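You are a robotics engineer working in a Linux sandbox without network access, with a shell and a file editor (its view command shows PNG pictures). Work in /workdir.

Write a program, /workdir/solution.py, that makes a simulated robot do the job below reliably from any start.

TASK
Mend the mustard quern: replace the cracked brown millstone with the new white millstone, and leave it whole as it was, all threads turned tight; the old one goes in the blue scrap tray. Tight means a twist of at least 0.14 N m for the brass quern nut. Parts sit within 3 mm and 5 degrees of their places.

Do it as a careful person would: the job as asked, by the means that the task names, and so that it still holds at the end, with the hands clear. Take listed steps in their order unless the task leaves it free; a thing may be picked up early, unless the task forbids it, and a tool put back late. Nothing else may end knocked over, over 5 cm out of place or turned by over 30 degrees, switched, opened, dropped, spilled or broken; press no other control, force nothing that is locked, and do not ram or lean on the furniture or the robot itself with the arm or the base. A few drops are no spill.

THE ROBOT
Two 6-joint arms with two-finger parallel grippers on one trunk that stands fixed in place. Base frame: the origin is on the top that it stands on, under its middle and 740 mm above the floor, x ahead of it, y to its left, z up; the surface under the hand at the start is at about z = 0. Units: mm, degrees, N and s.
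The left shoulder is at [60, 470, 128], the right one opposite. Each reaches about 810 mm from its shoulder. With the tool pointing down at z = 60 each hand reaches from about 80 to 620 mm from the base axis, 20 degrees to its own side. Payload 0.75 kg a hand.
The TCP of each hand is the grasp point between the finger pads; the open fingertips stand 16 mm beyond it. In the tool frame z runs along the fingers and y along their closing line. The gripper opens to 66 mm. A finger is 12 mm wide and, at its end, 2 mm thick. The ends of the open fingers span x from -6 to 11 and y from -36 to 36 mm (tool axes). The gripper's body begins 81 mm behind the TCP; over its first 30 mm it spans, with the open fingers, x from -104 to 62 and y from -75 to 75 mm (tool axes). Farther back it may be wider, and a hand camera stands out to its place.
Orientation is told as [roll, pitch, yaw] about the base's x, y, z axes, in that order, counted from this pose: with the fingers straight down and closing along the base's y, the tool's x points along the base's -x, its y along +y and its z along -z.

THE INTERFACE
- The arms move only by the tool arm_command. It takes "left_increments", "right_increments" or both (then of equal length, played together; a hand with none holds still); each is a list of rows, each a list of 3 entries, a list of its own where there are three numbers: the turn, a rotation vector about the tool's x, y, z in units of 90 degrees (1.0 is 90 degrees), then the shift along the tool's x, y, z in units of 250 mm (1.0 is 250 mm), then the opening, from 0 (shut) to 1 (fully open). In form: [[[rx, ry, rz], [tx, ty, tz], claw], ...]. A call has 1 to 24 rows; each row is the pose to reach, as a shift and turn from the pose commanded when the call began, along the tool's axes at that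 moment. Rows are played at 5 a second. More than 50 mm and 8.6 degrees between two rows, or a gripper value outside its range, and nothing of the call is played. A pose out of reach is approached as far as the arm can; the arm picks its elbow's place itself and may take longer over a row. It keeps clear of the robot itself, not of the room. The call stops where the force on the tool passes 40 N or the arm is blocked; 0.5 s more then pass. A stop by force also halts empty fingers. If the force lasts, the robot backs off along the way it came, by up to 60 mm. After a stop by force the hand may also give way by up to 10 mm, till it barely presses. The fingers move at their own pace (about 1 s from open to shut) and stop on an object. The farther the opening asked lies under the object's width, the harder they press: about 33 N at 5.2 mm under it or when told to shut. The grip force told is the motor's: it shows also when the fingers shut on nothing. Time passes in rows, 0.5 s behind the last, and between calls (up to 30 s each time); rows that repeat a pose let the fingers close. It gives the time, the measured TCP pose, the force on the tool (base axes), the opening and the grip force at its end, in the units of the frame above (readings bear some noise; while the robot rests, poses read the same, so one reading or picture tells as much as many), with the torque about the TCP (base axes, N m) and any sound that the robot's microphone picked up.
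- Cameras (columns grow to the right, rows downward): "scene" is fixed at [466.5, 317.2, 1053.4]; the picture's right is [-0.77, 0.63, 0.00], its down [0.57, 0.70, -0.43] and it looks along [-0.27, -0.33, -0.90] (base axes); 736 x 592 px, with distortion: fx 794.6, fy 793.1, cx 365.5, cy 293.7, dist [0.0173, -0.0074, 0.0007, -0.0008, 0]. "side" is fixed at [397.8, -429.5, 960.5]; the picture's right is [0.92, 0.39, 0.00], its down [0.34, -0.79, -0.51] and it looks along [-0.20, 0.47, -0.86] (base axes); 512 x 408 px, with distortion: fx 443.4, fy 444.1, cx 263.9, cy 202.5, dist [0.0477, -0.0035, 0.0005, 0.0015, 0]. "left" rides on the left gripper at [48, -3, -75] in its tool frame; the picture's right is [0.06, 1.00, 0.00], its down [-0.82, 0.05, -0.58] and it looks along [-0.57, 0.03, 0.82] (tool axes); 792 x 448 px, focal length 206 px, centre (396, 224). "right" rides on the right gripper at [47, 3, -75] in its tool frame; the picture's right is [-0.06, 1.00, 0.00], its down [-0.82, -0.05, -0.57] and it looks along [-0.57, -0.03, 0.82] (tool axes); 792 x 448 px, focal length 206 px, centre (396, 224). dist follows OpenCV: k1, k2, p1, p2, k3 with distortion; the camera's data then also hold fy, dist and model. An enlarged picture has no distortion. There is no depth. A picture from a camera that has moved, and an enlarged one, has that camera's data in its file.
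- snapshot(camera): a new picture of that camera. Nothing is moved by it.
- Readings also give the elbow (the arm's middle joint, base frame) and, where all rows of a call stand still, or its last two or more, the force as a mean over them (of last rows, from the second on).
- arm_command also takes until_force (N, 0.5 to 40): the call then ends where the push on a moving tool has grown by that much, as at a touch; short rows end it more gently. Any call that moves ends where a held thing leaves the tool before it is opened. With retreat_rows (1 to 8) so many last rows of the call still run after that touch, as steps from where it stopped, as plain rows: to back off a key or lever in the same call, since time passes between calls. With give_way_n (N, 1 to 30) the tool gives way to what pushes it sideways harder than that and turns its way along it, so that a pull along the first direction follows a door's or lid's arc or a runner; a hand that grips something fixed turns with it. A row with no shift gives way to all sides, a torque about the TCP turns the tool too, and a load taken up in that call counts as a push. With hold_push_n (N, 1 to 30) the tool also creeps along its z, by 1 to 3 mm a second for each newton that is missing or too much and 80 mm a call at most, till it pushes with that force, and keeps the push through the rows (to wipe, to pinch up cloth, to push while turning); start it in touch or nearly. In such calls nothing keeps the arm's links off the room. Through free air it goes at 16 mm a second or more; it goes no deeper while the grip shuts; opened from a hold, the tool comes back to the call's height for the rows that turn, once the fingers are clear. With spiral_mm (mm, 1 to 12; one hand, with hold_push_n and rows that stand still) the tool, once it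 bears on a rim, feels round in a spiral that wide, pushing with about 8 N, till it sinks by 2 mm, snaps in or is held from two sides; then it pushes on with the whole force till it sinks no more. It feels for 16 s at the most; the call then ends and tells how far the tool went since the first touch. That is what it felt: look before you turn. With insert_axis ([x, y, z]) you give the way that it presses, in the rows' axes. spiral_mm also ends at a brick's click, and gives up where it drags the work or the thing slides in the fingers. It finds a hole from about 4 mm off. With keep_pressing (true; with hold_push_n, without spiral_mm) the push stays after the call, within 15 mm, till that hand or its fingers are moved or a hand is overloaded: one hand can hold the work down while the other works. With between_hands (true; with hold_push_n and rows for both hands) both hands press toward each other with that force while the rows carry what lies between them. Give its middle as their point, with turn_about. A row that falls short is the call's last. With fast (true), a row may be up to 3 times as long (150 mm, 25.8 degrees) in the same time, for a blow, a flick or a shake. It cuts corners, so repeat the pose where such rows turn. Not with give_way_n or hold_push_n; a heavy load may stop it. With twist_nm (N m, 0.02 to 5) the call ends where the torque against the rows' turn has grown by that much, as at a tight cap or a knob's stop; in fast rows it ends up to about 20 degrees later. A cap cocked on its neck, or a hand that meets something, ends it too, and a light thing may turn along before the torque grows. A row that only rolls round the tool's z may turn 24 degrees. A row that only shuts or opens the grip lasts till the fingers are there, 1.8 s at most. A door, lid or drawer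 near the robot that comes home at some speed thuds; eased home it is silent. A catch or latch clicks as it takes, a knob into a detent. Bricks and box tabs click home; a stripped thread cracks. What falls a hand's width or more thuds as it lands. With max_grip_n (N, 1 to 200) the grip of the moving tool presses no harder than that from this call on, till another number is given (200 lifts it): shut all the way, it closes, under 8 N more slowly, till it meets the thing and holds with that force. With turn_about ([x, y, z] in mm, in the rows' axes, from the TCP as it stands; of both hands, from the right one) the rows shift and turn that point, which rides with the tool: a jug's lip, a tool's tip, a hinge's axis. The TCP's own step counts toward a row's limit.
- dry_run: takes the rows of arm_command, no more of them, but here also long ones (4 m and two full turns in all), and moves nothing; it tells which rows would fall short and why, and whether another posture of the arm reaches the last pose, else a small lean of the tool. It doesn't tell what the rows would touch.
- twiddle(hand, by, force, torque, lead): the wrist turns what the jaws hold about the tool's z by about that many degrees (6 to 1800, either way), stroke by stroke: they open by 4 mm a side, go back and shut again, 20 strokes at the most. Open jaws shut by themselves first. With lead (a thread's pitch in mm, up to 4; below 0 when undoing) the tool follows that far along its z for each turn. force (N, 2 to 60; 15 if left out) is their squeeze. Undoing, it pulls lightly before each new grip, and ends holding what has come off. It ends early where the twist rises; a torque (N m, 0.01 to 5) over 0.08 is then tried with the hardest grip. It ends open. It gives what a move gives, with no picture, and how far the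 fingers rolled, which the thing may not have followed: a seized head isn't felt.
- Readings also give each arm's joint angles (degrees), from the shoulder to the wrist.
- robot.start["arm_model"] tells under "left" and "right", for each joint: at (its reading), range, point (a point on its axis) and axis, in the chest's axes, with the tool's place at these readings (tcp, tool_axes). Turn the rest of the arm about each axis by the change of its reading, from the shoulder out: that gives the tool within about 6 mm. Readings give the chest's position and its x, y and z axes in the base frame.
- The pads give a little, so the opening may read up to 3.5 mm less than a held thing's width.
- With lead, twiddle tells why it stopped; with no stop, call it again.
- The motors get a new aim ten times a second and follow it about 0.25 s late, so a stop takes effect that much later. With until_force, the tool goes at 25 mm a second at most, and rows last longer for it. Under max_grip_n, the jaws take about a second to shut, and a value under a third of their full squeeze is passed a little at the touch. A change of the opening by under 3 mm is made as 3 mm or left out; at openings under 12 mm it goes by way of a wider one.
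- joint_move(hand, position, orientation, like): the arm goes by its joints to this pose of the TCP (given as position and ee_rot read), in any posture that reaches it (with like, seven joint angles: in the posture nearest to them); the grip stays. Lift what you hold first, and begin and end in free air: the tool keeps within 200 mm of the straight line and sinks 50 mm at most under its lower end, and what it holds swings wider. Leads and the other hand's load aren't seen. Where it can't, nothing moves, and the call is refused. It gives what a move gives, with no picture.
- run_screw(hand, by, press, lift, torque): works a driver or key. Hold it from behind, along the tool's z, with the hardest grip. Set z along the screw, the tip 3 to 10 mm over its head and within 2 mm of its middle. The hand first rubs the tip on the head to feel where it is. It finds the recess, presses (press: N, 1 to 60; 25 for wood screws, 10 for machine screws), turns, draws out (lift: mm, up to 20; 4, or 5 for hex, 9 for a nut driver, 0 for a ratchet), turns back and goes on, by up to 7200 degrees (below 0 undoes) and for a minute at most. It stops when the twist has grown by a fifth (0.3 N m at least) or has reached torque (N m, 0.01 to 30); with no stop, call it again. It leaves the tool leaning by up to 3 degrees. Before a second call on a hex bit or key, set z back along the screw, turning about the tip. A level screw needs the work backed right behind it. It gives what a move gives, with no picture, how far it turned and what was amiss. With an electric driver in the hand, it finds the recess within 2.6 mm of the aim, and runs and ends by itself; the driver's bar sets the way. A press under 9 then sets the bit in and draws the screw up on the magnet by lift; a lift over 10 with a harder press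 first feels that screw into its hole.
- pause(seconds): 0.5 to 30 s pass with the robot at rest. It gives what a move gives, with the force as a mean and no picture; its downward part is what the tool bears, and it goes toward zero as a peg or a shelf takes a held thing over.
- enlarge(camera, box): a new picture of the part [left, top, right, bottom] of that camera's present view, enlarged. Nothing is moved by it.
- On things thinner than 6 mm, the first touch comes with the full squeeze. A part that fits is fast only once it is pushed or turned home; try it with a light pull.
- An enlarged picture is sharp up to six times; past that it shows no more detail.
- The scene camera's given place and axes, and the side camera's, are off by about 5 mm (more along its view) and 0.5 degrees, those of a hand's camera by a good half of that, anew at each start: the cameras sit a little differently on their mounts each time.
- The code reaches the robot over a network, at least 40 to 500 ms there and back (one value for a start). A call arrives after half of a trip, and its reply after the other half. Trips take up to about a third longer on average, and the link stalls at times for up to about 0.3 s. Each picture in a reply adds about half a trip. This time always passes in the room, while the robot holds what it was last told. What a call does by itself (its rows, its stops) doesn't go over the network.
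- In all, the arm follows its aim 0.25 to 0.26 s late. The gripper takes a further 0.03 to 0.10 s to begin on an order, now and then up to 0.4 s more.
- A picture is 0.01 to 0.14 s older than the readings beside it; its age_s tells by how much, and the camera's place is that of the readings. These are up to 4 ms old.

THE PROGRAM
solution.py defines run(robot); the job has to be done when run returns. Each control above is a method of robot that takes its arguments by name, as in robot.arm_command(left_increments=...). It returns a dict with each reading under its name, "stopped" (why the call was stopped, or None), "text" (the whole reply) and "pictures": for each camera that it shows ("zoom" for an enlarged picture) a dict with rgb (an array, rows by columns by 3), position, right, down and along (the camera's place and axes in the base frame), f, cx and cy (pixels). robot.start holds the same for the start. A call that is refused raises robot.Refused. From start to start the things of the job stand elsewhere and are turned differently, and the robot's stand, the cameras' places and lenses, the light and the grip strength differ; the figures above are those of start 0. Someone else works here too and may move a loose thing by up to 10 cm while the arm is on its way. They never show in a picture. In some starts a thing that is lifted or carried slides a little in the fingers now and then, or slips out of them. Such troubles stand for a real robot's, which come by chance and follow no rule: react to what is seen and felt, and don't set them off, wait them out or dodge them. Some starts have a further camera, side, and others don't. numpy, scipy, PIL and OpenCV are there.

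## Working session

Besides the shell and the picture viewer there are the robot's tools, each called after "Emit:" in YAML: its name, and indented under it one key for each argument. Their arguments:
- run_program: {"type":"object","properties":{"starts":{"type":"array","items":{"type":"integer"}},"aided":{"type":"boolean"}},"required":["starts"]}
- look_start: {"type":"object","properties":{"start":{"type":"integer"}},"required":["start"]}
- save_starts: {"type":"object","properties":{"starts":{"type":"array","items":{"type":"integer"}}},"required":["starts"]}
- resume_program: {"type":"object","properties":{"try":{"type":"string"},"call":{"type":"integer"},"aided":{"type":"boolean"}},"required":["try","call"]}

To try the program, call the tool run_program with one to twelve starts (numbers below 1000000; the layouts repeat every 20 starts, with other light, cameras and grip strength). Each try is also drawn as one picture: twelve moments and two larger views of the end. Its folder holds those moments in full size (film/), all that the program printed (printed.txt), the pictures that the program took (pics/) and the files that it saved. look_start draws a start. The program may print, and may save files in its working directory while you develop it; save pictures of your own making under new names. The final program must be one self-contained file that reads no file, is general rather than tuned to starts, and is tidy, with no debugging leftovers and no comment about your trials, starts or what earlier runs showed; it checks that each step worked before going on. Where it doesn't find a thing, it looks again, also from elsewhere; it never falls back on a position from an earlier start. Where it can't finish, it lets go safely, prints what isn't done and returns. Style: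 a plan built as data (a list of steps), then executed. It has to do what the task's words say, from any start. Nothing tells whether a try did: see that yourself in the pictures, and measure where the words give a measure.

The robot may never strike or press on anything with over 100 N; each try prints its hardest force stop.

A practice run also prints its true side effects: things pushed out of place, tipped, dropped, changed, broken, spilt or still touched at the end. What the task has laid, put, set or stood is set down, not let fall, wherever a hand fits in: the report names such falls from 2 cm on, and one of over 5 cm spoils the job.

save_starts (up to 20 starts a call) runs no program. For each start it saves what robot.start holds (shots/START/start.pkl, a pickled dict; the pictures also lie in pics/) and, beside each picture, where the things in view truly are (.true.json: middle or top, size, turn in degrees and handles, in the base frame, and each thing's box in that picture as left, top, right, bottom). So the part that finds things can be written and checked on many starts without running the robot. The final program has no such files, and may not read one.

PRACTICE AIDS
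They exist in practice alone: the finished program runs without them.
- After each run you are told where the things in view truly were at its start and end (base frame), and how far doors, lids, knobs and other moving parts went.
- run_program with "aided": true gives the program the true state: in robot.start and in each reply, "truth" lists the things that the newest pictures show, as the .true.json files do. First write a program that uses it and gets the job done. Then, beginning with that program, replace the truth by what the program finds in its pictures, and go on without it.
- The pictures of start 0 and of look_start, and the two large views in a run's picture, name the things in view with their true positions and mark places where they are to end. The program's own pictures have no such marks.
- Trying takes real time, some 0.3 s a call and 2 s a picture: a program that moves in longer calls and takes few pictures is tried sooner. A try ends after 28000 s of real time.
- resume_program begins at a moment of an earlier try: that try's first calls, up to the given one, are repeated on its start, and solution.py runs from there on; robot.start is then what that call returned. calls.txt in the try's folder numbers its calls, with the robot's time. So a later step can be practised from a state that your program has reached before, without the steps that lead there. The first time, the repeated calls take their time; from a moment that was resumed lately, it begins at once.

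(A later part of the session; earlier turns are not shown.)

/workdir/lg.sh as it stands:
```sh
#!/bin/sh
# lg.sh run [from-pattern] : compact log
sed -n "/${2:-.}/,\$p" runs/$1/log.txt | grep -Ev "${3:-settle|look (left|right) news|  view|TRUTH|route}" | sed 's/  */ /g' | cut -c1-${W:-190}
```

```bash
cd /workdir; echo ---12; W=200 ./lg.sh 022_start12 'put the white' 'look (left|right) news|route|view|spot' | sed 's/| COV.*//' | awk '/put the cover/{exit}1' | tail -32;  echo ---18; W=200 ./lg.sh 022_start18 'put the white' 'look (left|right) news|view|spot [bhcws]' | sed 's/| COV.*//' | head -32; echo ---17;  W=200 ./lg.sh 022_start17 'start the nut' 'look (left|right) news|route|view|spot|settle' | sed 's/TRUTH.*NUT/TRUTH NUT/; s/| OLD.*//' | head -40
```

```text
---12
 held 304.4 z 138 true-est [-1. 4. -2.] tilt 1 1 w 27.7
 held 305.4 z 138 true-est [-1. 4. -2.] tilt 1 1 w 27.7
 in hand white millstone [ 1.81 -0.47 43.85] [-0.62 -0.13 -0. ] 0.99
 held 307.9 z 127 true-est [0. 3. 1.] tilt 1 1 w 27.7
 settle 307.9 [ 0.31 0.51 -12.98] [-1.18 0.52 -0.1 ] F [ 1.3 4.7 -4.5] b [-0.01 -0.9 -0.86 0.09 -0.1 0.12]
 held 309.8 z 134 true-est [0. 3. 1.] tilt 1 1 w 27.7
 settle 309.8 [-0.71 1.65 -6.13] [-0.57 0.2 0.19] F [ 1.8 5.9 -3.6] b [-0.06 -1.33 -0.71 0.06 -0.12 0.16]
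 held 311.4 z 141 true-est [-0. 2. 0.] tilt 0 0 w 27.7
 settle 311.4 [-1.18 -1.03 0.51] [-0.16 0.1 -0.01] F [ 1.1 2.6 -4.3] b [-0.1 -1.24 -0.82 0.03 -0.2 0.11]
 held 313.0 z 140 true-est [-1. 3. 1.] tilt 0 0 w 27.7
 settle 313.0 [ 0.94 -1.63 -0.19] [-0.3 0.06 -0.01] F [-1.1 -5. -8.6] b [-0.03 -1.19 -0.92 0.04 -0.3 0.17]
 held 314.4 z 140 true-est [0. 3. 1.] tilt 0 0 w 27.7
 settle 314.4 [-0.08 -0.03 -0.49] [ 0.01 0. -0.01] F [-1. -4. -7.4] b [-0.04 -1.16 -1.01 0.04 -0.23 0.17]
over 314.4 tool [182.46 29.4 183.36] w 27.7 33.2 F [-1. -4. -7.4] [0.14, -0.09, 0.04] 
 TRUTH NEW 182,31,162 y-30 t0 
 held 316.2 z 134 true-est [0. 3. 1.] tilt 1 1 w 27.7
entered 133.9 316.2 tool [182.66 30.7 177.78] w 27.7 32.8 F [1.5 5.5 0. ] [-0.2, 0.03, 0.03] 
 TRUTH NEW 182,32,156 y-30 t1 
 held 321.7 z 131 true-est [-1. 3. 1.] tilt 1 0 w 27.7
 held 323.3 z 129 true-est [-0. 3. 1.] tilt 0 0 w 27.7
entered 129.0 323.3 tool [183.17 29.68 172.86] w 27.7 33.1 F [-1.4 -3.7 -7.1] [0.16, -0.07, -0.01] 
 TRUTH NEW 182,31,151 y-30 t0 
 held 325.7 z 99 true-est [-0. 2. -1.] tilt 1 1 w 27.7
 STOP 325.7 tool [182.99 28.42 142.43] w 27.7 33.0 F [ 2.4 5.5 -11. ] [0.15, -0.08, -0.05] stopped in row 9 (right hand): the force on the tool passed its limit at 46 N (the readings are from after th
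 held 327.9 z 77 true-est [-1. 0. 0.] tilt 1 3 w 27.7
letting go 327.9 tool [183.62 31.21 120.44] w 27.7 33.5 F [ -3.7 -12.3 -7.3] [0.1, -0.08, -0.01] stops so far: 1, the hardest at 46 N
 TRUTH NEW 182,31,98 y-27 t1 
 held 329.2 z 81 true-est [ -1. -5. -33.] tilt 0 4 w 47.6
 resync [ 0.99 0.13 34. ] [ 4.16 -1.15 -0.28]
 examine white millstone [181.97 27.85 47.95] -24.51 0.98
 TRUTH NEW 183,30,69 y-25 t0 
== STATE 8 call 175
---18
##### put the white millstone on
 route 0 0 (0, 0, 0) 12.0
 examine white millstone [282.03 149.82 -0.28] -26.18 0.99
 settle 289.1 [ 0.8 -0.99 -4.86] [-0.34 0.15 -0.08] F [-2.4 -4.5 0. ] b [-0.02 -0.59 -0.37 0.11 -0.36 0.17]
 settle 290.7 [-1. 0.39 -6.14] [-0.32 0.05 -0.13] F [3.1 6.3 1.3] b [-0.09 -0.83 -0.46 0.19 -0.17 0.05]
 reach white millstone [281.88 149.84 -0.36] 0.97
 settle 292.9 [-0.67 0.12 -0.8 ] [ 0.19 -0.07 -0.06] F [-1.4 -1.5 -0.4] b [-0.13 -0.69 -0.82 0.18 0.16 0.06]
 reach white millstone [282.09 149.7 -0.3 ] 0.99
gripped 294.6 tool [281.57 148.73 45.55] w 26.7 32.8 F [2.6 4.8 4. ] [-0.19, -0.04, 0.1] 
 TRUTH NEW 278,152,21 y-147 t0 
 held 296.7 z 9 true-est [-4. 3. 0.] tilt 1 2 w 26.4
 in hand white millstone [18.81 0.42 42.03] [-0.71 0.55 0. ] 0.97
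 route 1 1 (0, 0, 0) 12.0
 held 299.4 z 1 true-est [-4. 5. 0.] tilt 1 4 w 25.7
 STOP 299.4 tool [280.74 126.37 46.61] w 25.7 32.7 F [ -5.4 -10.8 -2.1] [0.05, -0.2, -0.1] stopped in row 8 (right hand): the force on the tool passed its limit at 40 N (the readings are from after th
!!! TROUBLE the right arm was stopped on its way 
 TRUTH NEW 276,130,22 y-152 t1 
== STATE c161 call 161
 route 1 1 (0, 0, 0) 12.0
 held 301.7 z 1 true-est [-4. 6. 1.] tilt 2 6 w 25.7
 STOP 301.7 tool [280.08 115.74 47.1 ] w 25.7 33.1 F [ -5.1 -10. -1.4] [0.08, -0.14, -0.09] stopped in row 8 (right hand): the force on the tool passed its limit at 40 N (the readings are from after t
!!! TROUBLE the right arm was stopped on its way 
 TRUTH NEW 275,119,23 y-151 t2 
== STATE c163 call 163
 route 2 1 (0, 0, 0) 12.0
 held 304.2 z 4 true-est [-4. 7. -1.] tilt 4 10 w 25.7
 STOP 304.2 tool [284.19 98.15 49.49] w 25.7 32.7 F [-3.9 -9.3 -0.9] [0.03, -0.21, -0.12] stopped in row 9 (right hand): the force on the tool passed its limit at 40 N (the readings are from after the
!!! TROUBLE the right arm was stopped on its way 
 TRUTH NEW 278,101,24 y-151 t4 
== STATE c165 call 165
 route 2 1 (0, 0, 0) 12.0
 held 306.6 z 7 true-est [-5. 7. -1.] tilt 6 13 w 25.7
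---17
##### start the nut on its thread
 examine brass nut [ 272.32 -156.87 0.13] -89.88 0.98
 reach brass nut [ 272.08 -157.02 0.64] 0.95
 reach brass nut [ 271.85 -156.91 0.4 ] 0.97
gripped 443.1 tool [ 272.36 -157.25 18.45] w 25.2 33.2 F [ 0.9 2.4 -0.7] [-0.09, 0.07, 0.01] 
 TRUTH NUT 271,-150,7 y11 t0 
 held 445.1 z 28 true-est [-1. 7. -0.] tilt 1 1 w 25.2
 in hand brass nut [-1.23 0.74 17.8 ] [ 1.01 -1.16 -0.01] 0.99
 held 451.2 z 176 true-est [-4. 7. -2.] tilt 1 1 w 25.2
 held 453.6 z 145 true-est [-3. 6. -1.] tilt 1 0 w 25.2
 in hand brass nut [-1.19 0.77 17.26] [ 0.56 0.22 -0. ] 0.96
 held 456.2 z 139 true-est [-4. 7. -1.] tilt 2 0 w 25.2
 held 457.6 z 139 true-est [-4. 7. -1.] tilt 2 0 w 25.2
 held 459.1 z 141 true-est [-4. 7. -2.] tilt 1 0 w 25.2
 held 460.5 z 140 true-est [-4. 7. -2.] tilt 2 0 w 25.2
 held 461.9 z 140 true-est [-4. 7. -2.] tilt 1 0 w 25.2
 held 463.4 z 140 true-est [-4. 7. -2.] tilt 2 0 w 25.2
over 463.4 tool [136.22 -25.37 156.97] w 25.2 33.0 F [-0.4 0.7 -1.7] [0.11, 0.03, 0.01] 
 TRUTH NUT 131,-18,145 y112 t2 
 held 464.6 z 136 true-est [-2. 6. -1.] tilt 3 0 w 24.9
 STOP 464.6 tool [135.51 -26.28 153.26] w 24.9 33.1 F [-0.6 -3.4 -2.8] [0.14, 0.0, 0.0] stopped in row 3 (right hand): the force on the tool passed its limit at 40 N (the readings are from after the s
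entered 136.0 464.6 tool [135.51 -26.28 153.26] w 24.9 33.1 F [-0.6 -3.4 -2.8] [0.14, 0.0, 0.0] stopped in row 3 (right hand): the force on the tool passed its limit at 40 N (the readings are from aft
 TRUTH NUT 132,-20,142 y108 t3 
 held 470.0 z 139 true-est [-2. 6. -1.] tilt 4 1 w 24.9
 held 472.0 z 137 true-est [-3. 6. -0.] tilt 4 1 w 24.9
entered 137.4 472.0 tool [136.77 -23.34 154.71] w 24.9 33.4 F [-0.2 1.5 0.5] [-0.09, 0.06, 0.01] stops so far: 1, the hardest at 40 N
 TRUTH NUT 133,-17,144 y107 t4 
 held 477.4 z 138 true-est [-3. 6. -1.] tilt 4 1 w 24.9
 held 479.0 z 138 true-est [-3. 6. -1.] tilt 4 1 w 24.9
entered 137.7 479.0 tool [136.67 -23.25 155. ] w 24.9 33.0 F [0.1 4.2 2.9] [-0.13, 0.12, -0.02] stops so far: 1, the hardest at 40 N
 TRUTH NUT 133,-17,144 y107 t4 
 held 482.7 z 138 true-est [-4. 6. -1.] tilt 5 2 w 24.9
 held 483.7 z 145 true-est [-4. 7. -1.] tilt 5 3 w 24.9
pulled 483.7 tool [136.94 -24.83 161.94] w 24.9 33.2 F [ 0. -3. -2.9] [0.09, -0.08, 0.0] stops so far: 1, the hardest at 40 N
 TRUTH NUT 134,-19,151 y-93 t5 |
!!! TROUBLE the thread did not take the nut 
 TRUTH NUT 134,-19,151 y-93 t5 
== STATE c254 call 254
 held 489.4 z 183 true-est [-4. 5. -1.] tilt 5 2 w 24.9
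 held 494.9 z 179 true-est [-3. 6. -2.] tilt 1 1 w 24.9
```

```bash
cd /workdir; ls; ls dev; wc -l dev/[a-h]_*.py dev/z_plan.py dev/devlog.py; cat build.sh; ls runs | tail -20; df -h . | tail -1
```

```text
__pycache__
build.sh
dev
ev.py
lg.sh
mont.py
pics
runs
shots
solution.py
start0
sv.py
a_geo.py
b_table.py
base0.py
c_shapes.py
d_kin.py
devlog.py
e1.py
e2.py
e_arm.py
env.py
f_find.py
g_room.py
h_job.py
resume.txt
viz.py
x3.py
x4.py
x5.py
x6.py
x7.py
x8.py
z_plan.py
  143 dev/a_geo.py
  127 dev/b_table.py
  263 dev/c_shapes.py
  116 dev/d_kin.py
  204 dev/e_arm.py
  140 dev/f_find.py
   83 dev/g_room.py
  610 dev/h_job.py
   53 dev/z_plan.py
   68 dev/devlog.py
 1807 total
#!/bin/sh
# build.sh tail.py : dev build (with logging); build.sh final : the tidy program
cd /workdir
if [ "$1" = final ]; then cat dev/a_geo.py $(ls dev/[b-h]_*.py) dev/z_plan.py | grep -v '# DEV$' | sed 's/  # FINAL$//' > solution.py
else cat dev/a_geo.py dev/devlog.py $(ls dev/[b-h]_*.py) "$@" | grep -v '# FINAL$' > solution.py; fi
python3 -m py_compile solution.py
019_start0
020_start0
021_start1
021_start2
021_start3
021_start4
021_start5
021_start6
022_start10
022_start11
022_start12
022_start13
022_start14
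022_start15
022_start16
022_start17
022_start18
022_start7
022_start8
022_start9
/dev/vda        252G  3.6G   78G   5% /
```

```bash
cd /workdir; cat dev/a_geo.py dev/b_table.py dev/c_shapes.py
```

```text
"""Replace the cracked millstone of the mustard quern.

The scene camera maps the table's grain and finds the things on it. The hand cameras locate
themselves on that map, which calibrates the arms, and measure every part before it is gripped
and again in the fingers. The job itself is the list that make_plan() returns.
"""
from contextlib import suppress
from itertools import accumulate

import cv2
import numpy as np
from scipy.optimize import least_squares
from scipy.spatial.transform import Rotation

# ---------------------------------------------------------------- geometry

X, Y, Z = np.eye(3)
DOWN = np.diag([-1.0, 1.0, -1.0])
norm = np.linalg.norm


def turn(vector):
    """Rotation matrix of a rotation vector in degrees."""
    return cv2.Rodrigues(np.radians(np.asarray(vector, float)))[0]


def turn_of(matrix):
    """Rotation vector in degrees of a rotation matrix or a pose."""
    return Rotation.from_matrix(matrix[:3, :3]).as_rotvec(degrees=True)


def pose(place=(0, 0, 0), axes=None):
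    result = np.eye(4)
    result[:3, 3] = place
    if axes is not None:
        result[:3, :3] = axes
    return result


def inverse(frame):
    return pose(-frame[:3, :3].T @ frame[:3, 3], frame[:3, :3].T)


def carry(frame, points):
    """Points given in a frame, in that frame's parent."""
    return np.asarray(points, float) @ frame[:3, :3].T + frame[:3, 3]


def moved(frame, shift=(0, 0, 0), vector=(0, 0, 0)):
    """The frame shifted, and turned about its own origin, both in its parent's axes."""
    return pose(frame[:3, 3] + shift, turn(vector) @ frame[:3, :3])


def gap(start, end):
    """Shift and turn that lead from one frame to another, in their parent's axes."""
    return end[:3, 3] - start[:3, 3], turn_of(end[:3, :3] @ start[:3, :3].T)


def between(start, end, share):
    shift, vector = gap(start, end)
    return moved(start, shift * share, vector * share)


def heading(degrees):
    return np.array([np.cos(np.radians(degrees)), np.sin(np.radians(degrees)), 0.0])


def bearing(vector):
    return float(np.degrees(np.arctan2(vector[1], vector[0])))


def wrap(degrees, period=360.0):
    return (degrees + period / 2) % period - period / 2


def tilt_of(frame):
    return float(np.degrees(np.arccos(np.clip(frame[2, 2], -1, 1))))


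def upright(place, yaw=0.0):
    return pose(place, turn(Z * yaw))


def pointing_down(place, yaw=0.0):
    return pose(place, turn(Z * yaw) @ DOWN)


def blur(image, sigma):
    return cv2.GaussianBlur(np.asarray(image, np.float32), (0, 0), sigma)


def disc(radius):
    size = 2 * int(round(radius)) + 1
    return cv2.getStructuringElement(cv2.MORPH_ELLIPSE, (size, size))


def sample(image, pixels):
    """Bilinear samples of an image; zero outside it."""
    pixels = np.asarray(pixels, np.float32)
    grid = pixels if pixels.ndim == 3 else pixels[None]
    values = cv2.remap(image, grid[..., 0], grid[..., 1], cv2.INTER_LINEAR)
    return values if pixels.ndim == 3 else values[0]


class View:
    """A picture with its camera; frame is the camera's pose (right, down, along)."""

    def __init__(self, picture):
        self.rgb = np.asarray(picture["rgb"], np.float32)
        axes = np.array([picture["right"], picture["down"], picture["along"]], float).T
        self.frame = pose(picture["position"], Rotation.from_matrix(axes).as_matrix())
        self.focal = np.array([picture["f"], picture.get("fy", picture["f"])], float)
        self.centre = np.array([picture["cx"], picture["cy"]], float) - 0.5
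        self.dist = np.array(picture.get("dist", np.zeros(5)), float)
        self.size = np.array(self.rgb.shape[1::-1])
        self.clear = np.ones(self.rgb.shape[:2], np.float32)

    @property
    def place(self):
        return self.frame[:3, 3]

    def project(self, points, frame=None):
        local = carry(inverse(self.frame if frame is None else frame), points)
        depth = np.maximum(local[..., 2], 1e-3)
        x, y = np.clip(local[..., 0] / depth, -20, 20), np.clip(local[..., 1] / depth, -20, 20)
        if self.dist.any():
            k1, k2, p1, p2, k3 = self.dist
            r = np.minimum(x * x + y * y, 1.5)
            gain = 1 + r * (k1 + r * (k2 + r * k3))
            x, y = (x * gain + 2 * p1 * x * y + p2 * (r + 2 * x * x),
                    y * gain + 2 * p2 * x * y + p1 * (r + 2 * y * y))
        return np.stack([x, y], -1) * self.focal + self.centre

    def inside(self, pixels, margin=0):
        return np.all((pixels >= margin) & (pixels <= self.size - 1 - margin), axis=-1)

    def hide(self, points):
        """Mark what lies behind a convex body as not seen."""
        cv2.fillConvexPoly(self.clear, cv2.convexHull(self.project(points).astype(np.int32)), 0)

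    def scale_at(self, point):
        """Pixels to the millimetre at a point."""
        return self.focal[0] / max(float((point - self.place) @ self.frame[:3, 2]), 1.0)


# ---------------------------------------------------------------- the table's grain

def tint(rgb):
    """Log ratios red/green and blue/green, which do not change with the brightness."""
    logs = np.log(rgb + 6.0)
    return np.stack([logs[..., 0] - logs[..., 1], logs[..., 2] - logs[..., 1]], -1)


def table_colour(view):
    """The table's colour in a picture: that of the commonest green."""
    rgb = blur(view.rgb, 2)[::3, ::3].reshape(-1, 3)
    tints = tint(rgb)
    green = (rgb[:, 1] > 45) & (tints.sum(1) < -0.22) & (tints.max(1) < 0.12) & (tints.min(1) > -0.75)
    if green.sum() < 50:
        return np.array([90.0, 130.0, 105.0])
    middle = np.median(tints[green], axis=0)
    for _ in range(3):
        near = green & (norm(tints - middle, axis=1) < 0.12)
        if near.sum() < 25:
            return np.median(rgb[green], axis=0)
        middle = tints[near].mean(0)
    return np.median(rgb[near], axis=0)


def table_mask(view, colour):
    rgb = blur(view.rgb, 1.2)
    change = tint(rgb) - tint(colour)
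    return ((norm(change, axis=-1) < 0.2) & (change.sum(-1) < 0.25)
            & (rgb[..., 1] > 0.35 * colour[1])).astype(np.float32) * view.clear


class TableMap:
    """The grain of the table top from above, one cell to the millimetre."""

    LOW, HIGH = np.array([-200, -620]), np.array([720, 620])
    PATCH = 24

    def __init__(self):
        x, y = np.meshgrid(*(np.arange(a, b, dtype=float) for a, b in zip(self.LOW, self.HIGH)), indexing="ij")
        self.points = np.stack([x, y, np.zeros_like(x)], -1)
        self.total = np.zeros(x.shape, np.float32)
        self.weight = np.zeros(x.shape, np.float32)

    def flatten(self, view, mask):
        """The picture's grain laid on the map, and how much each cell of it can be trusted."""
        pixels = view.project(self.points).astype(np.float32)
        across = np.gradient(pixels, axis=0), np.gradient(pixels, axis=1)
        area = np.abs(across[0][..., 0] * across[1][..., 1] - across[0][..., 1] * across[1][..., 0])
        detail = area / (np.sqrt((across[0] ** 2).sum(-1) + (across[1] ** 2).sum(-1)) + 1e-6)
        seen = ((sample(mask, pixels) > 0.99) & (detail > 0.22)).astype(np.uint8)
        seen = cv2.erode(cv2.morphologyEx(seen, cv2.MORPH_CLOSE, disc(2)), disc(5)).astype(np.float32)
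        light = np.log(view.rgb @ np.float32([0.3, 0.45, 0.25]) + 5)
        light = np.where(area > 3, sample(blur(light, 1.0), pixels), sample(light, pixels))
        grain = (blur(light * seen, 1.1) / (blur(seen, 1.1) + 1e-4)
                 - blur(light * seen, 4) / (blur(seen, 4) + 1e-4)) * seen
        grain /= np.sqrt(blur(grain ** 2, 6) / (blur(seen, 6) + 1e-4) + 2e-5)
        return np.clip(grain, -2.5, 2.5), seen * np.minimum(area, 3)

    def add(self, view):
        grain, trust = self.flatten(view, table_mask(view, table_colour(view)))
        self.total += grain * trust
        self.weight += trust

    def matches(self, grain, trust, reach, spacing):
        """Rows of (cell in the picture, cell on the map, likeness) for patches of the grain."""
        known = self.total / (self.weight + 1e-6)
        half, found = self.PATCH, []
        share = cv2.blur(((trust > 0) & (self.weight > 0)).astype(np.float32), (2 * half, 2 * half))
        edge = half + reach
        for i in range(edge, grain.shape[0] - edge, spacing):
            for j in range(edge, grain.shape[1] - edge, spacing):
                if share[i, j] < 0.4:
                    continue
                patch = grain[i - half:i + half, j - half:j + half]
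                power = patch ** 2
                score = cv2.matchTemplate(known[i - edge:i + edge, j - edge:j + edge], patch, cv2.TM_CCORR)
                score /= power.sum() + 1e-6
                a, b = np.unravel_index(np.argmax(score), score.shape)
                if min(a, b) == 0 or max(a, b) == 2 * reach or score[a, b] < 0.2:
                    continue
                shift = np.array([a + peak_offset(*score[a - 1:a + 2, b]), b + peak_offset(*score[a, b - 1:b + 2])])
                cells = np.arange(-half, half)
                middle = np.array([i, j]) + np.array([power.sum(1) @ cells, power.sum(0) @ cells]) / power.sum()
                found.append([*middle, *(middle + shift - reach), score[a, b]])
        return np.array(found).reshape(-1, 5)

    def locate(self, view, reach):
        """Correct view.frame by the grain. Returns the fit's information matrix, or None."""
        mask, guess, information = table_mask(view, table_colour(view)), view.frame, None
        for _ in range(6):
            found = self.matches(*self.flatten(view, mask), reach, 20)
            keep = None
            if len(found) >= 10:
                keep = cv2.findHomography(found[:, :2], found[:, 2:4], cv2.RANSAC,
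                                          2.5 if reach > 8 else 1.2, maxIters=20000)[1]
            if keep is None or keep.sum() < 10:
                break
            found = found[keep.ravel() > 0]
            ground = np.zeros((len(found), 1))
            pixels = view.project(np.hstack([found[:, :2] + self.LOW, ground]))
            points = np.hstack([found[:, 2:4] + self.LOW, ground])
            rays = np.hstack([(pixels - view.centre) / view.focal, ground + 1])

            def misfit(change):
                frame = moved(view.frame, change[:3], change[3:])
                along = rays @ frame[:3, :3].T
                hits = frame[:3, 3] - along * (frame[2, 3] / np.minimum(along[:, 2:], -1e-3))
                return ((hits - points)[:, :2] * (np.minimum(found[:, 4:], 0.8) / 0.6) ** 2).ravel()

            fit = least_squares(misfit, np.zeros(6), loss="soft_l1", f_scale=0.3)
            view.frame = moved(view.frame, fit.x[:3], fit.x[3:])
            travel = np.median(norm(found[:, 2:4] - found[:, :2], axis=1))
            if travel < 1.0 and keep.mean() > 0.5:
                information = fit.jac.T @ fit.jac / (6 * max(np.mean(fit.fun ** 2), 0.01))
                self.last = (len(found), keep.mean(), np.sqrt(np.mean(fit.fun ** 2)), np.median(found[:, 4]))  # DEV
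                break
            reach = 20 if reach > 20 else 6
        if information is None:
            view.frame = guess
        return information


def peak_offset(before, at, after):
    """Where a parabola through three neighbouring values peaks."""
    return np.clip(0.5 * (before - after) / np.minimum(before - 2 * at + after, -1e-9), -0.5, 0.5)


# ---------------------------------------------------------------- shapes and their outlines

def unit(vectors):
    return vectors / np.maximum(norm(vectors, axis=-1, keepdims=True), 1e-9)


def circle(radius, height, middle=(0.0, 0.0), spacing=2.5):
    """Points and tangents of a level circle."""
    angles = np.linspace(0, 2 * np.pi, max(12, int(2 * np.pi * radius / spacing)), endpoint=False)
    out = np.stack([np.cos(angles), np.sin(angles), 0 * angles], 1)
    return out * radius + [*middle, height], np.cross(Z, out)


def line(start, end, spacing=2.5):
    start, end = np.asarray(start, float), np.asarray(end, float)
    count = max(2, int(norm(end - start) / spacing))
    shares = (np.arange(count)[:, None] + 0.5) / count
    return start + shares * (end - start), np.tile(unit(end - start), (count, 1))


def rod_flanks(start, end, radius, eye, spacing=2.5):
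    """The two outlines of a round rod as seen from the eye."""
    start, end = np.asarray(start, float), np.asarray(end, float)
    axis = unit(end - start)
    toward = eye - start - axis * ((eye - start) @ axis)
    if norm(toward) < 1.5 * radius:
        return []
    share = radius / norm(toward)
    front, side = unit(toward) * share, np.cross(axis, unit(toward)) * np.sqrt(1 - share ** 2)
    return [line(start + radius * (front + s * side), end + radius * (front + s * side), spacing) for s in (-1, 1)]


class Turned:
    """A solid of revolution about z, standing on z = 0.

    section: its outline as (radius, height); rims: the circles that show as edges;
    walls: (radius, from, to) of the cylinders whose flanks show.
    """

    CELL = 0.25

    def __init__(self, section, rims, walls, spacing=2.5):
        self.section = np.array(section, float)
        self.rims, self.walls, self.spacing = rims, walls, spacing
        self.radius, self.height = self.section.max(0)
        grid = np.zeros((np.array([self.height, self.radius]) / self.CELL).astype(int) + 9, np.uint8)
        cv2.fillPoly(grid, [np.round(self.section / self.CELL + [0, 4]).astype(np.int32)], 1)
        self.solid = cv2.erode(grid, disc(2)) > 0

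    def contains(self, points):
        column = np.minimum(norm(points[..., :2], axis=-1) / self.CELL + 0.5, self.solid.shape[1] - 1)
        row = np.clip(points[..., 2] / self.CELL + 4.5, 0, self.solid.shape[0] - 1)
        return self.solid[row.astype(int), column.astype(int)]

    def outlines(self, eye):
        curves = [circle(radius, height, spacing=self.spacing) for radius, height in self.rims]
        for radius, low, high in self.walls:
            curves += rod_flanks(Z * low, Z * high, radius, eye, self.spacing)
        return curves


class Stone(Turned):
    """A millstone: a disc with a black hub and six feed holes."""

    def __init__(self):
        super().__init__([(5, 0), (50, 0), (50, 26), (14, 26), (14, 42), (5, 42)],
                         [(50, 0), (50, 26), (14, 26), (14, 42), (5, 42)], [(50, 0, 26), (14, 26, 42)])

    def outlines(self, eye):
        return super().outlines(eye) + [circle(4, 26, 21 * heading(a)[:2]) for a in range(0, 360, 60)]


class Wheel(Turned):
    """The hand wheel: hub, rim, three spokes and a knob that lies on +x."""

    RIM, TUBE, LEVEL, KNOB, TOP = 50.5, 4.0, 29.5, 6.5, 64.0

    def __init__(self):
        super().__init__([(4.5, 0), (14, 0), (14, 36), (4.5, 36)], [(14, 36), (4.5, 36)], [(14, 0, 36)])
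        self.radius, self.height = self.RIM + self.KNOB, self.TOP

    def contains(self, points):
        rim = np.hypot(norm(points[..., :2], axis=-1) - self.RIM, points[..., 2] - self.LEVEL) < self.TUBE - 0.5
        knob = ((np.hypot(points[..., 0] - self.RIM, points[..., 1]) < self.KNOB - 0.5)
                & (points[..., 2] > self.LEVEL) & (points[..., 2] < self.TOP - 0.5))
        return super().contains(points) | rim | knob

    def outlines(self, eye):
        middles, along = circle(self.RIM, self.LEVEL)
        across = unit(np.cross(along, eye - middles))
        curves = [(middles + s * self.TUBE * across, along) for s in (-1, 1)]
        for angle in (0, 120, 240):
            curves += rod_flanks(heading(angle) * 16 + Z * self.LEVEL, heading(angle) * 46 + Z * self.LEVEL, 2.5, eye)
        curves += rod_flanks([self.RIM, 0, 37], [self.RIM, 0, self.TOP - 2], self.KNOB, eye)
        return curves + super().outlines(eye)


class Tray:
    """The scrap tray, longer along x than along y."""

    HALF, OBLONG, FLOOR, WALL = 70.0, 10.0, 4.0, 3.0
    radius, height = 104.0, 30.0

    def contains(self, points):
        out = np.maximum(np.abs(points[..., 0]) - self.OBLONG, np.abs(points[..., 1]))
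        return (out < self.HALF - 0.5) & (points[..., 2] < np.where(out > self.HALF - self.WALL, self.height - 1, 0))

    def outlines(self, eye):
        curves = []
        for half, height in ((self.HALF, self.height), (self.HALF - self.WALL, self.height), (self.HALF, 0)):
            long, side = half + self.OBLONG, self.HALF - 14
            for s in (-1, 1):
                curves.append(line([-side - self.OBLONG, s * half, height], [side + self.OBLONG, s * half, height], 4))
                curves.append(line([s * long, -side, height], [s * long, side, height], 4))
        return curves


class Leaflet:
    """The instruction card, which stands like a roof with its front toward +x."""

    DEPTH, HALF, HEIGHT = 96.0, 210.0, 265.0

    @classmethod
    def on_front(cls, across, up):
        return np.stack([cls.DEPTH * (1 - up), cls.HALF * across, cls.HEIGHT * up], -1)

    @classmethod
    def distance(cls, points):
        slope = np.abs(points[..., 0]) * cls.HEIGHT + (points[..., 2] - cls.HEIGHT) * cls.DEPTH
        return np.max([slope / np.hypot(cls.DEPTH, cls.HEIGHT), np.abs(points[..., 1]) - cls.HALF,
                       points[..., 2] - cls.HEIGHT], axis=0)


class Fingers:
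    """The two fingers at one opening, in the tool's frame."""

    def __init__(self, opening):
        self.half = opening / 2

    def contains(self, points):
        return np.zeros(points.shape[:-1], bool)

    def corners(self, side):
        """One finger's outline as the hand camera sees it, from the root of its pad round the tip."""
        corners = np.array([[-12.7, 0, -50], [-1.2, 0, 15.5], [8.8, 0, 15.5], [8.8, 2, 15.5], [19.3, 18.4, -30]])
        return (corners + Y * self.half) * [1, side, 1]

    def outlines(self, eye):
        return [line(corners[i], corners[i + 1], spacing) for corners in (self.corners(-1), self.corners(1))
                for i, spacing in ((0, 2.0), (1, 0.7), (3, 2.0))]

    def free_sight(self, view, tool):
        """The pixels of a hand camera's picture that the gripper does not cover."""
        clear = np.ones(view.rgb.shape[:2], np.uint8)
        for side in (-1, 1):
            root = np.array([[24, 24, -34], [28, 50, -46], [28, 150, -60], [-100, 150, -80], [-40, 0, -80]])
            corners = np.vstack([self.corners(side), (root + Y * self.half) * [1, side, 1]])
            cv2.fillPoly(clear, [view.project(carry(tool, corners)).astype(np.int32)], 0)
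        return cv2.erode(clear, disc(2 + view.focal[0] / 200)).astype(np.float32)


STONE, WHEEL, TRAY = Stone(), Wheel(), Tray()
COVER = Turned([(51, 0), (54.5, 0), (54.5, 45), (21, 45), (21, 60.5), (35.3, 75.8), (32.2, 75.8), (17.8, 60.8),
                (17.8, 42), (51, 42)],
               [(54.5, 0), (54.5, 45), (21, 45), (35.3, 75.8), (32.2, 75.6), (17.8, 60.8)], [(54.5, 0, 45)])
NUT = Turned([(4, 0), (13.5, 0), (13.5, 14), (4, 14)], [(13.2, 0.2), (13.6, 13.7), (4.2, 13.7)], [(13.4, 0, 14)], 1.0)
BASE = Turned([(0, 0), (80, 0), (80, 6), (68, 6), (66, 35), (50, 35), (50, 48), (4, 48), (4, 136), (0, 136)],
              [(80, 6), (66, 35), (50, 48), (3.5, 136)], [(4, 48, 134)], 2.0)


def hidden(points, eye, shape, frame):
    """Which points the shape at that frame hides from the eye."""
    back = inverse(frame)
    points, eye = carry(back, points), carry(back, eye)
    steps = np.concatenate([np.arange(1.0, 12, 1.0), np.arange(12, 170, 2.0)])
    return shape.contains(points[:, None] + unit(eye - points)[:, None] * steps[:, None]).any(1)


class EdgeProbe:
    """The edge strength of one picture along the normals of a shape's outlines."""

    STEP = 0.5

    def __init__(self, view, shape, frame, others, reach):
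        curves = shape.outlines(carry(inverse(frame), view.place))
        points = carry(frame, np.vstack([c[0] for c in curves]))
        tangents = np.vstack([c[1] for c in curves]) @ frame[:3, :3].T
        pixels = view.project(points)
        keep = view.inside(pixels, 4) & (sample(view.clear, pixels) > 0.99)
        for other, where in [(shape, frame), *others]:
            keep[keep] = ~hidden(points[keep], view.place, other, where)
        self.count = int(keep.sum())
        if not self.count:
            return
        points, pixels = points[keep], pixels[keep]
        self.group = np.concatenate([np.full(len(c[0]), i) for i, c in enumerate(curves)])[keep]  # DEV
        self.points, self.pixels = points, pixels  # DEV
        along = unit(view.project(points + 0.1 * tangents[keep]) - pixels)
        normals = np.stack([-along[:, 1], along[:, 0]], 1)
        self.normals = normals  # DEV
        slopes = np.stack([((view.project(points + 0.1 * axis) - pixels) * normals).sum(1) * 10
                           for axis in (X, Y, Z)], 1)
        self.jacobian = np.hstack([slopes, np.radians(np.cross(points - frame[:3, 3], slopes))])
        self.scale = view.scale_at(points.mean(0))
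        span = int((reach * self.scale + 3) / self.STEP)
        self.offsets = np.arange(-span, span + 1) * self.STEP
        spots = pixels[:, None] + normals[:, None] * self.offsets[:, None]
        soft = blur(np.sqrt(view.rgb + 12), 0.8)
        rise = sum(sample(soft, spots + (normals + s * along)[:, None]) - sample(soft, spots - (normals - s * along)[:, None])
                   for s in (-1.5, 0, 1.5)) / 3
        strength = np.sqrt((rise ** 2).sum(-1) + 2 * ((rise - rise.mean(-1, keepdims=True)) ** 2).sum(-1))
        strength *= view.inside(spots, 3) & (sample(view.clear, spots) > 0.99)
        before, at, after = strength[:, :-2], strength[:, 1:-1], strength[:, 2:]
        self.peaks = self.offsets[1:-1] + self.STEP * peak_offset(before, at, after)
        self.worth = np.where((at > before) & (at >= after) & (at > 0.35), at / (at + 1.5), 0.0)

    def support(self, changes, width):
        """How much edge lies under the outlines for each of several small changes of the pose."""
        table = cv2.dilate(self.worth.astype(np.float32), np.ones((1, 2 * int(width * self.scale) + 1)))
        table = cv2.GaussianBlur(table, (0, 1), max(1.0, width * self.scale))
        columns = np.round((changes @ self.jacobian.T - self.offsets[1]) / self.STEP).astype(int)
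        return table[np.arange(self.count), np.clip(columns, 0, table.shape[1] - 1)].sum(1)

    def pulls(self, change, width):
        """For each outline point: the offset of the edge it belongs to, and a weight."""
        sigma = max(width * self.scale, 0.8)
        expected = self.jacobian @ change
        weights = self.worth ** 2 * np.exp(-0.5 * ((self.peaks - expected[:, None]) / sigma) ** 2)
        best = weights.argmax(1)
        rows = np.arange(self.count)
        near = (np.abs(self.peaks[rows, best] - expected) < 1.5 * sigma) & (self.worth[rows, best] > 0)
        return self.peaks[rows, best], weights[rows, best] / (0.3 + (0.25 * self.scale) ** 2), near


def fit_outline(shape, frame, views, freedom, others=(), reach=4.0):
    """Move a shape till its outlines lie on the pictures' edges.

    freedom: how far each of x, y, z and the turns about them may be off (mm, degrees).
    Returns the frame and the share of its visible outline that lies on an edge.
    """
    freedom, start, share = np.maximum(np.array(freedom, float), 1e-3), frame, 0.0
    for attempt, widths in enumerate(((1.2, 0.9, 0.7), (0.9, 0.7, 0.5, 0.5), (0.5, 0.4, 0.4))):
        probes = [EdgeProbe(view, shape, frame, others, reach + 2 if attempt == 0 else 2.5) for view in views]
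        probes = [probe for probe in probes if probe.count >= 15]
        if not probes:
            return start, 0.0
        so_far, change = np.concatenate(gap(start, frame)), np.zeros(6)
        if attempt == 0:
            trials = np.random.default_rng(0).uniform(-1, 1, (3000, 6)) * np.minimum(freedom, reach)
            trials[0] = 0
            change = trials[np.argmax(sum(probe.support(trials, 0.8) for probe in probes))]
        for width in np.repeat(widths, 3):
            normal, right, hits = np.diag(freedom ** -2), -so_far / freedom ** 2, []
            for probe in probes:
                offsets, weights, near = probe.pulls(change, width)
                normal = normal + probe.jacobian.T @ (probe.jacobian * weights[:, None])
                right = right + probe.jacobian.T @ (offsets * weights)
                hits.append(near)
            change = np.linalg.solve(normal, right)
        frame, share = moved(frame, change[:3], change[3:]), float(np.concatenate(hits).mean())
    return frame, share
```

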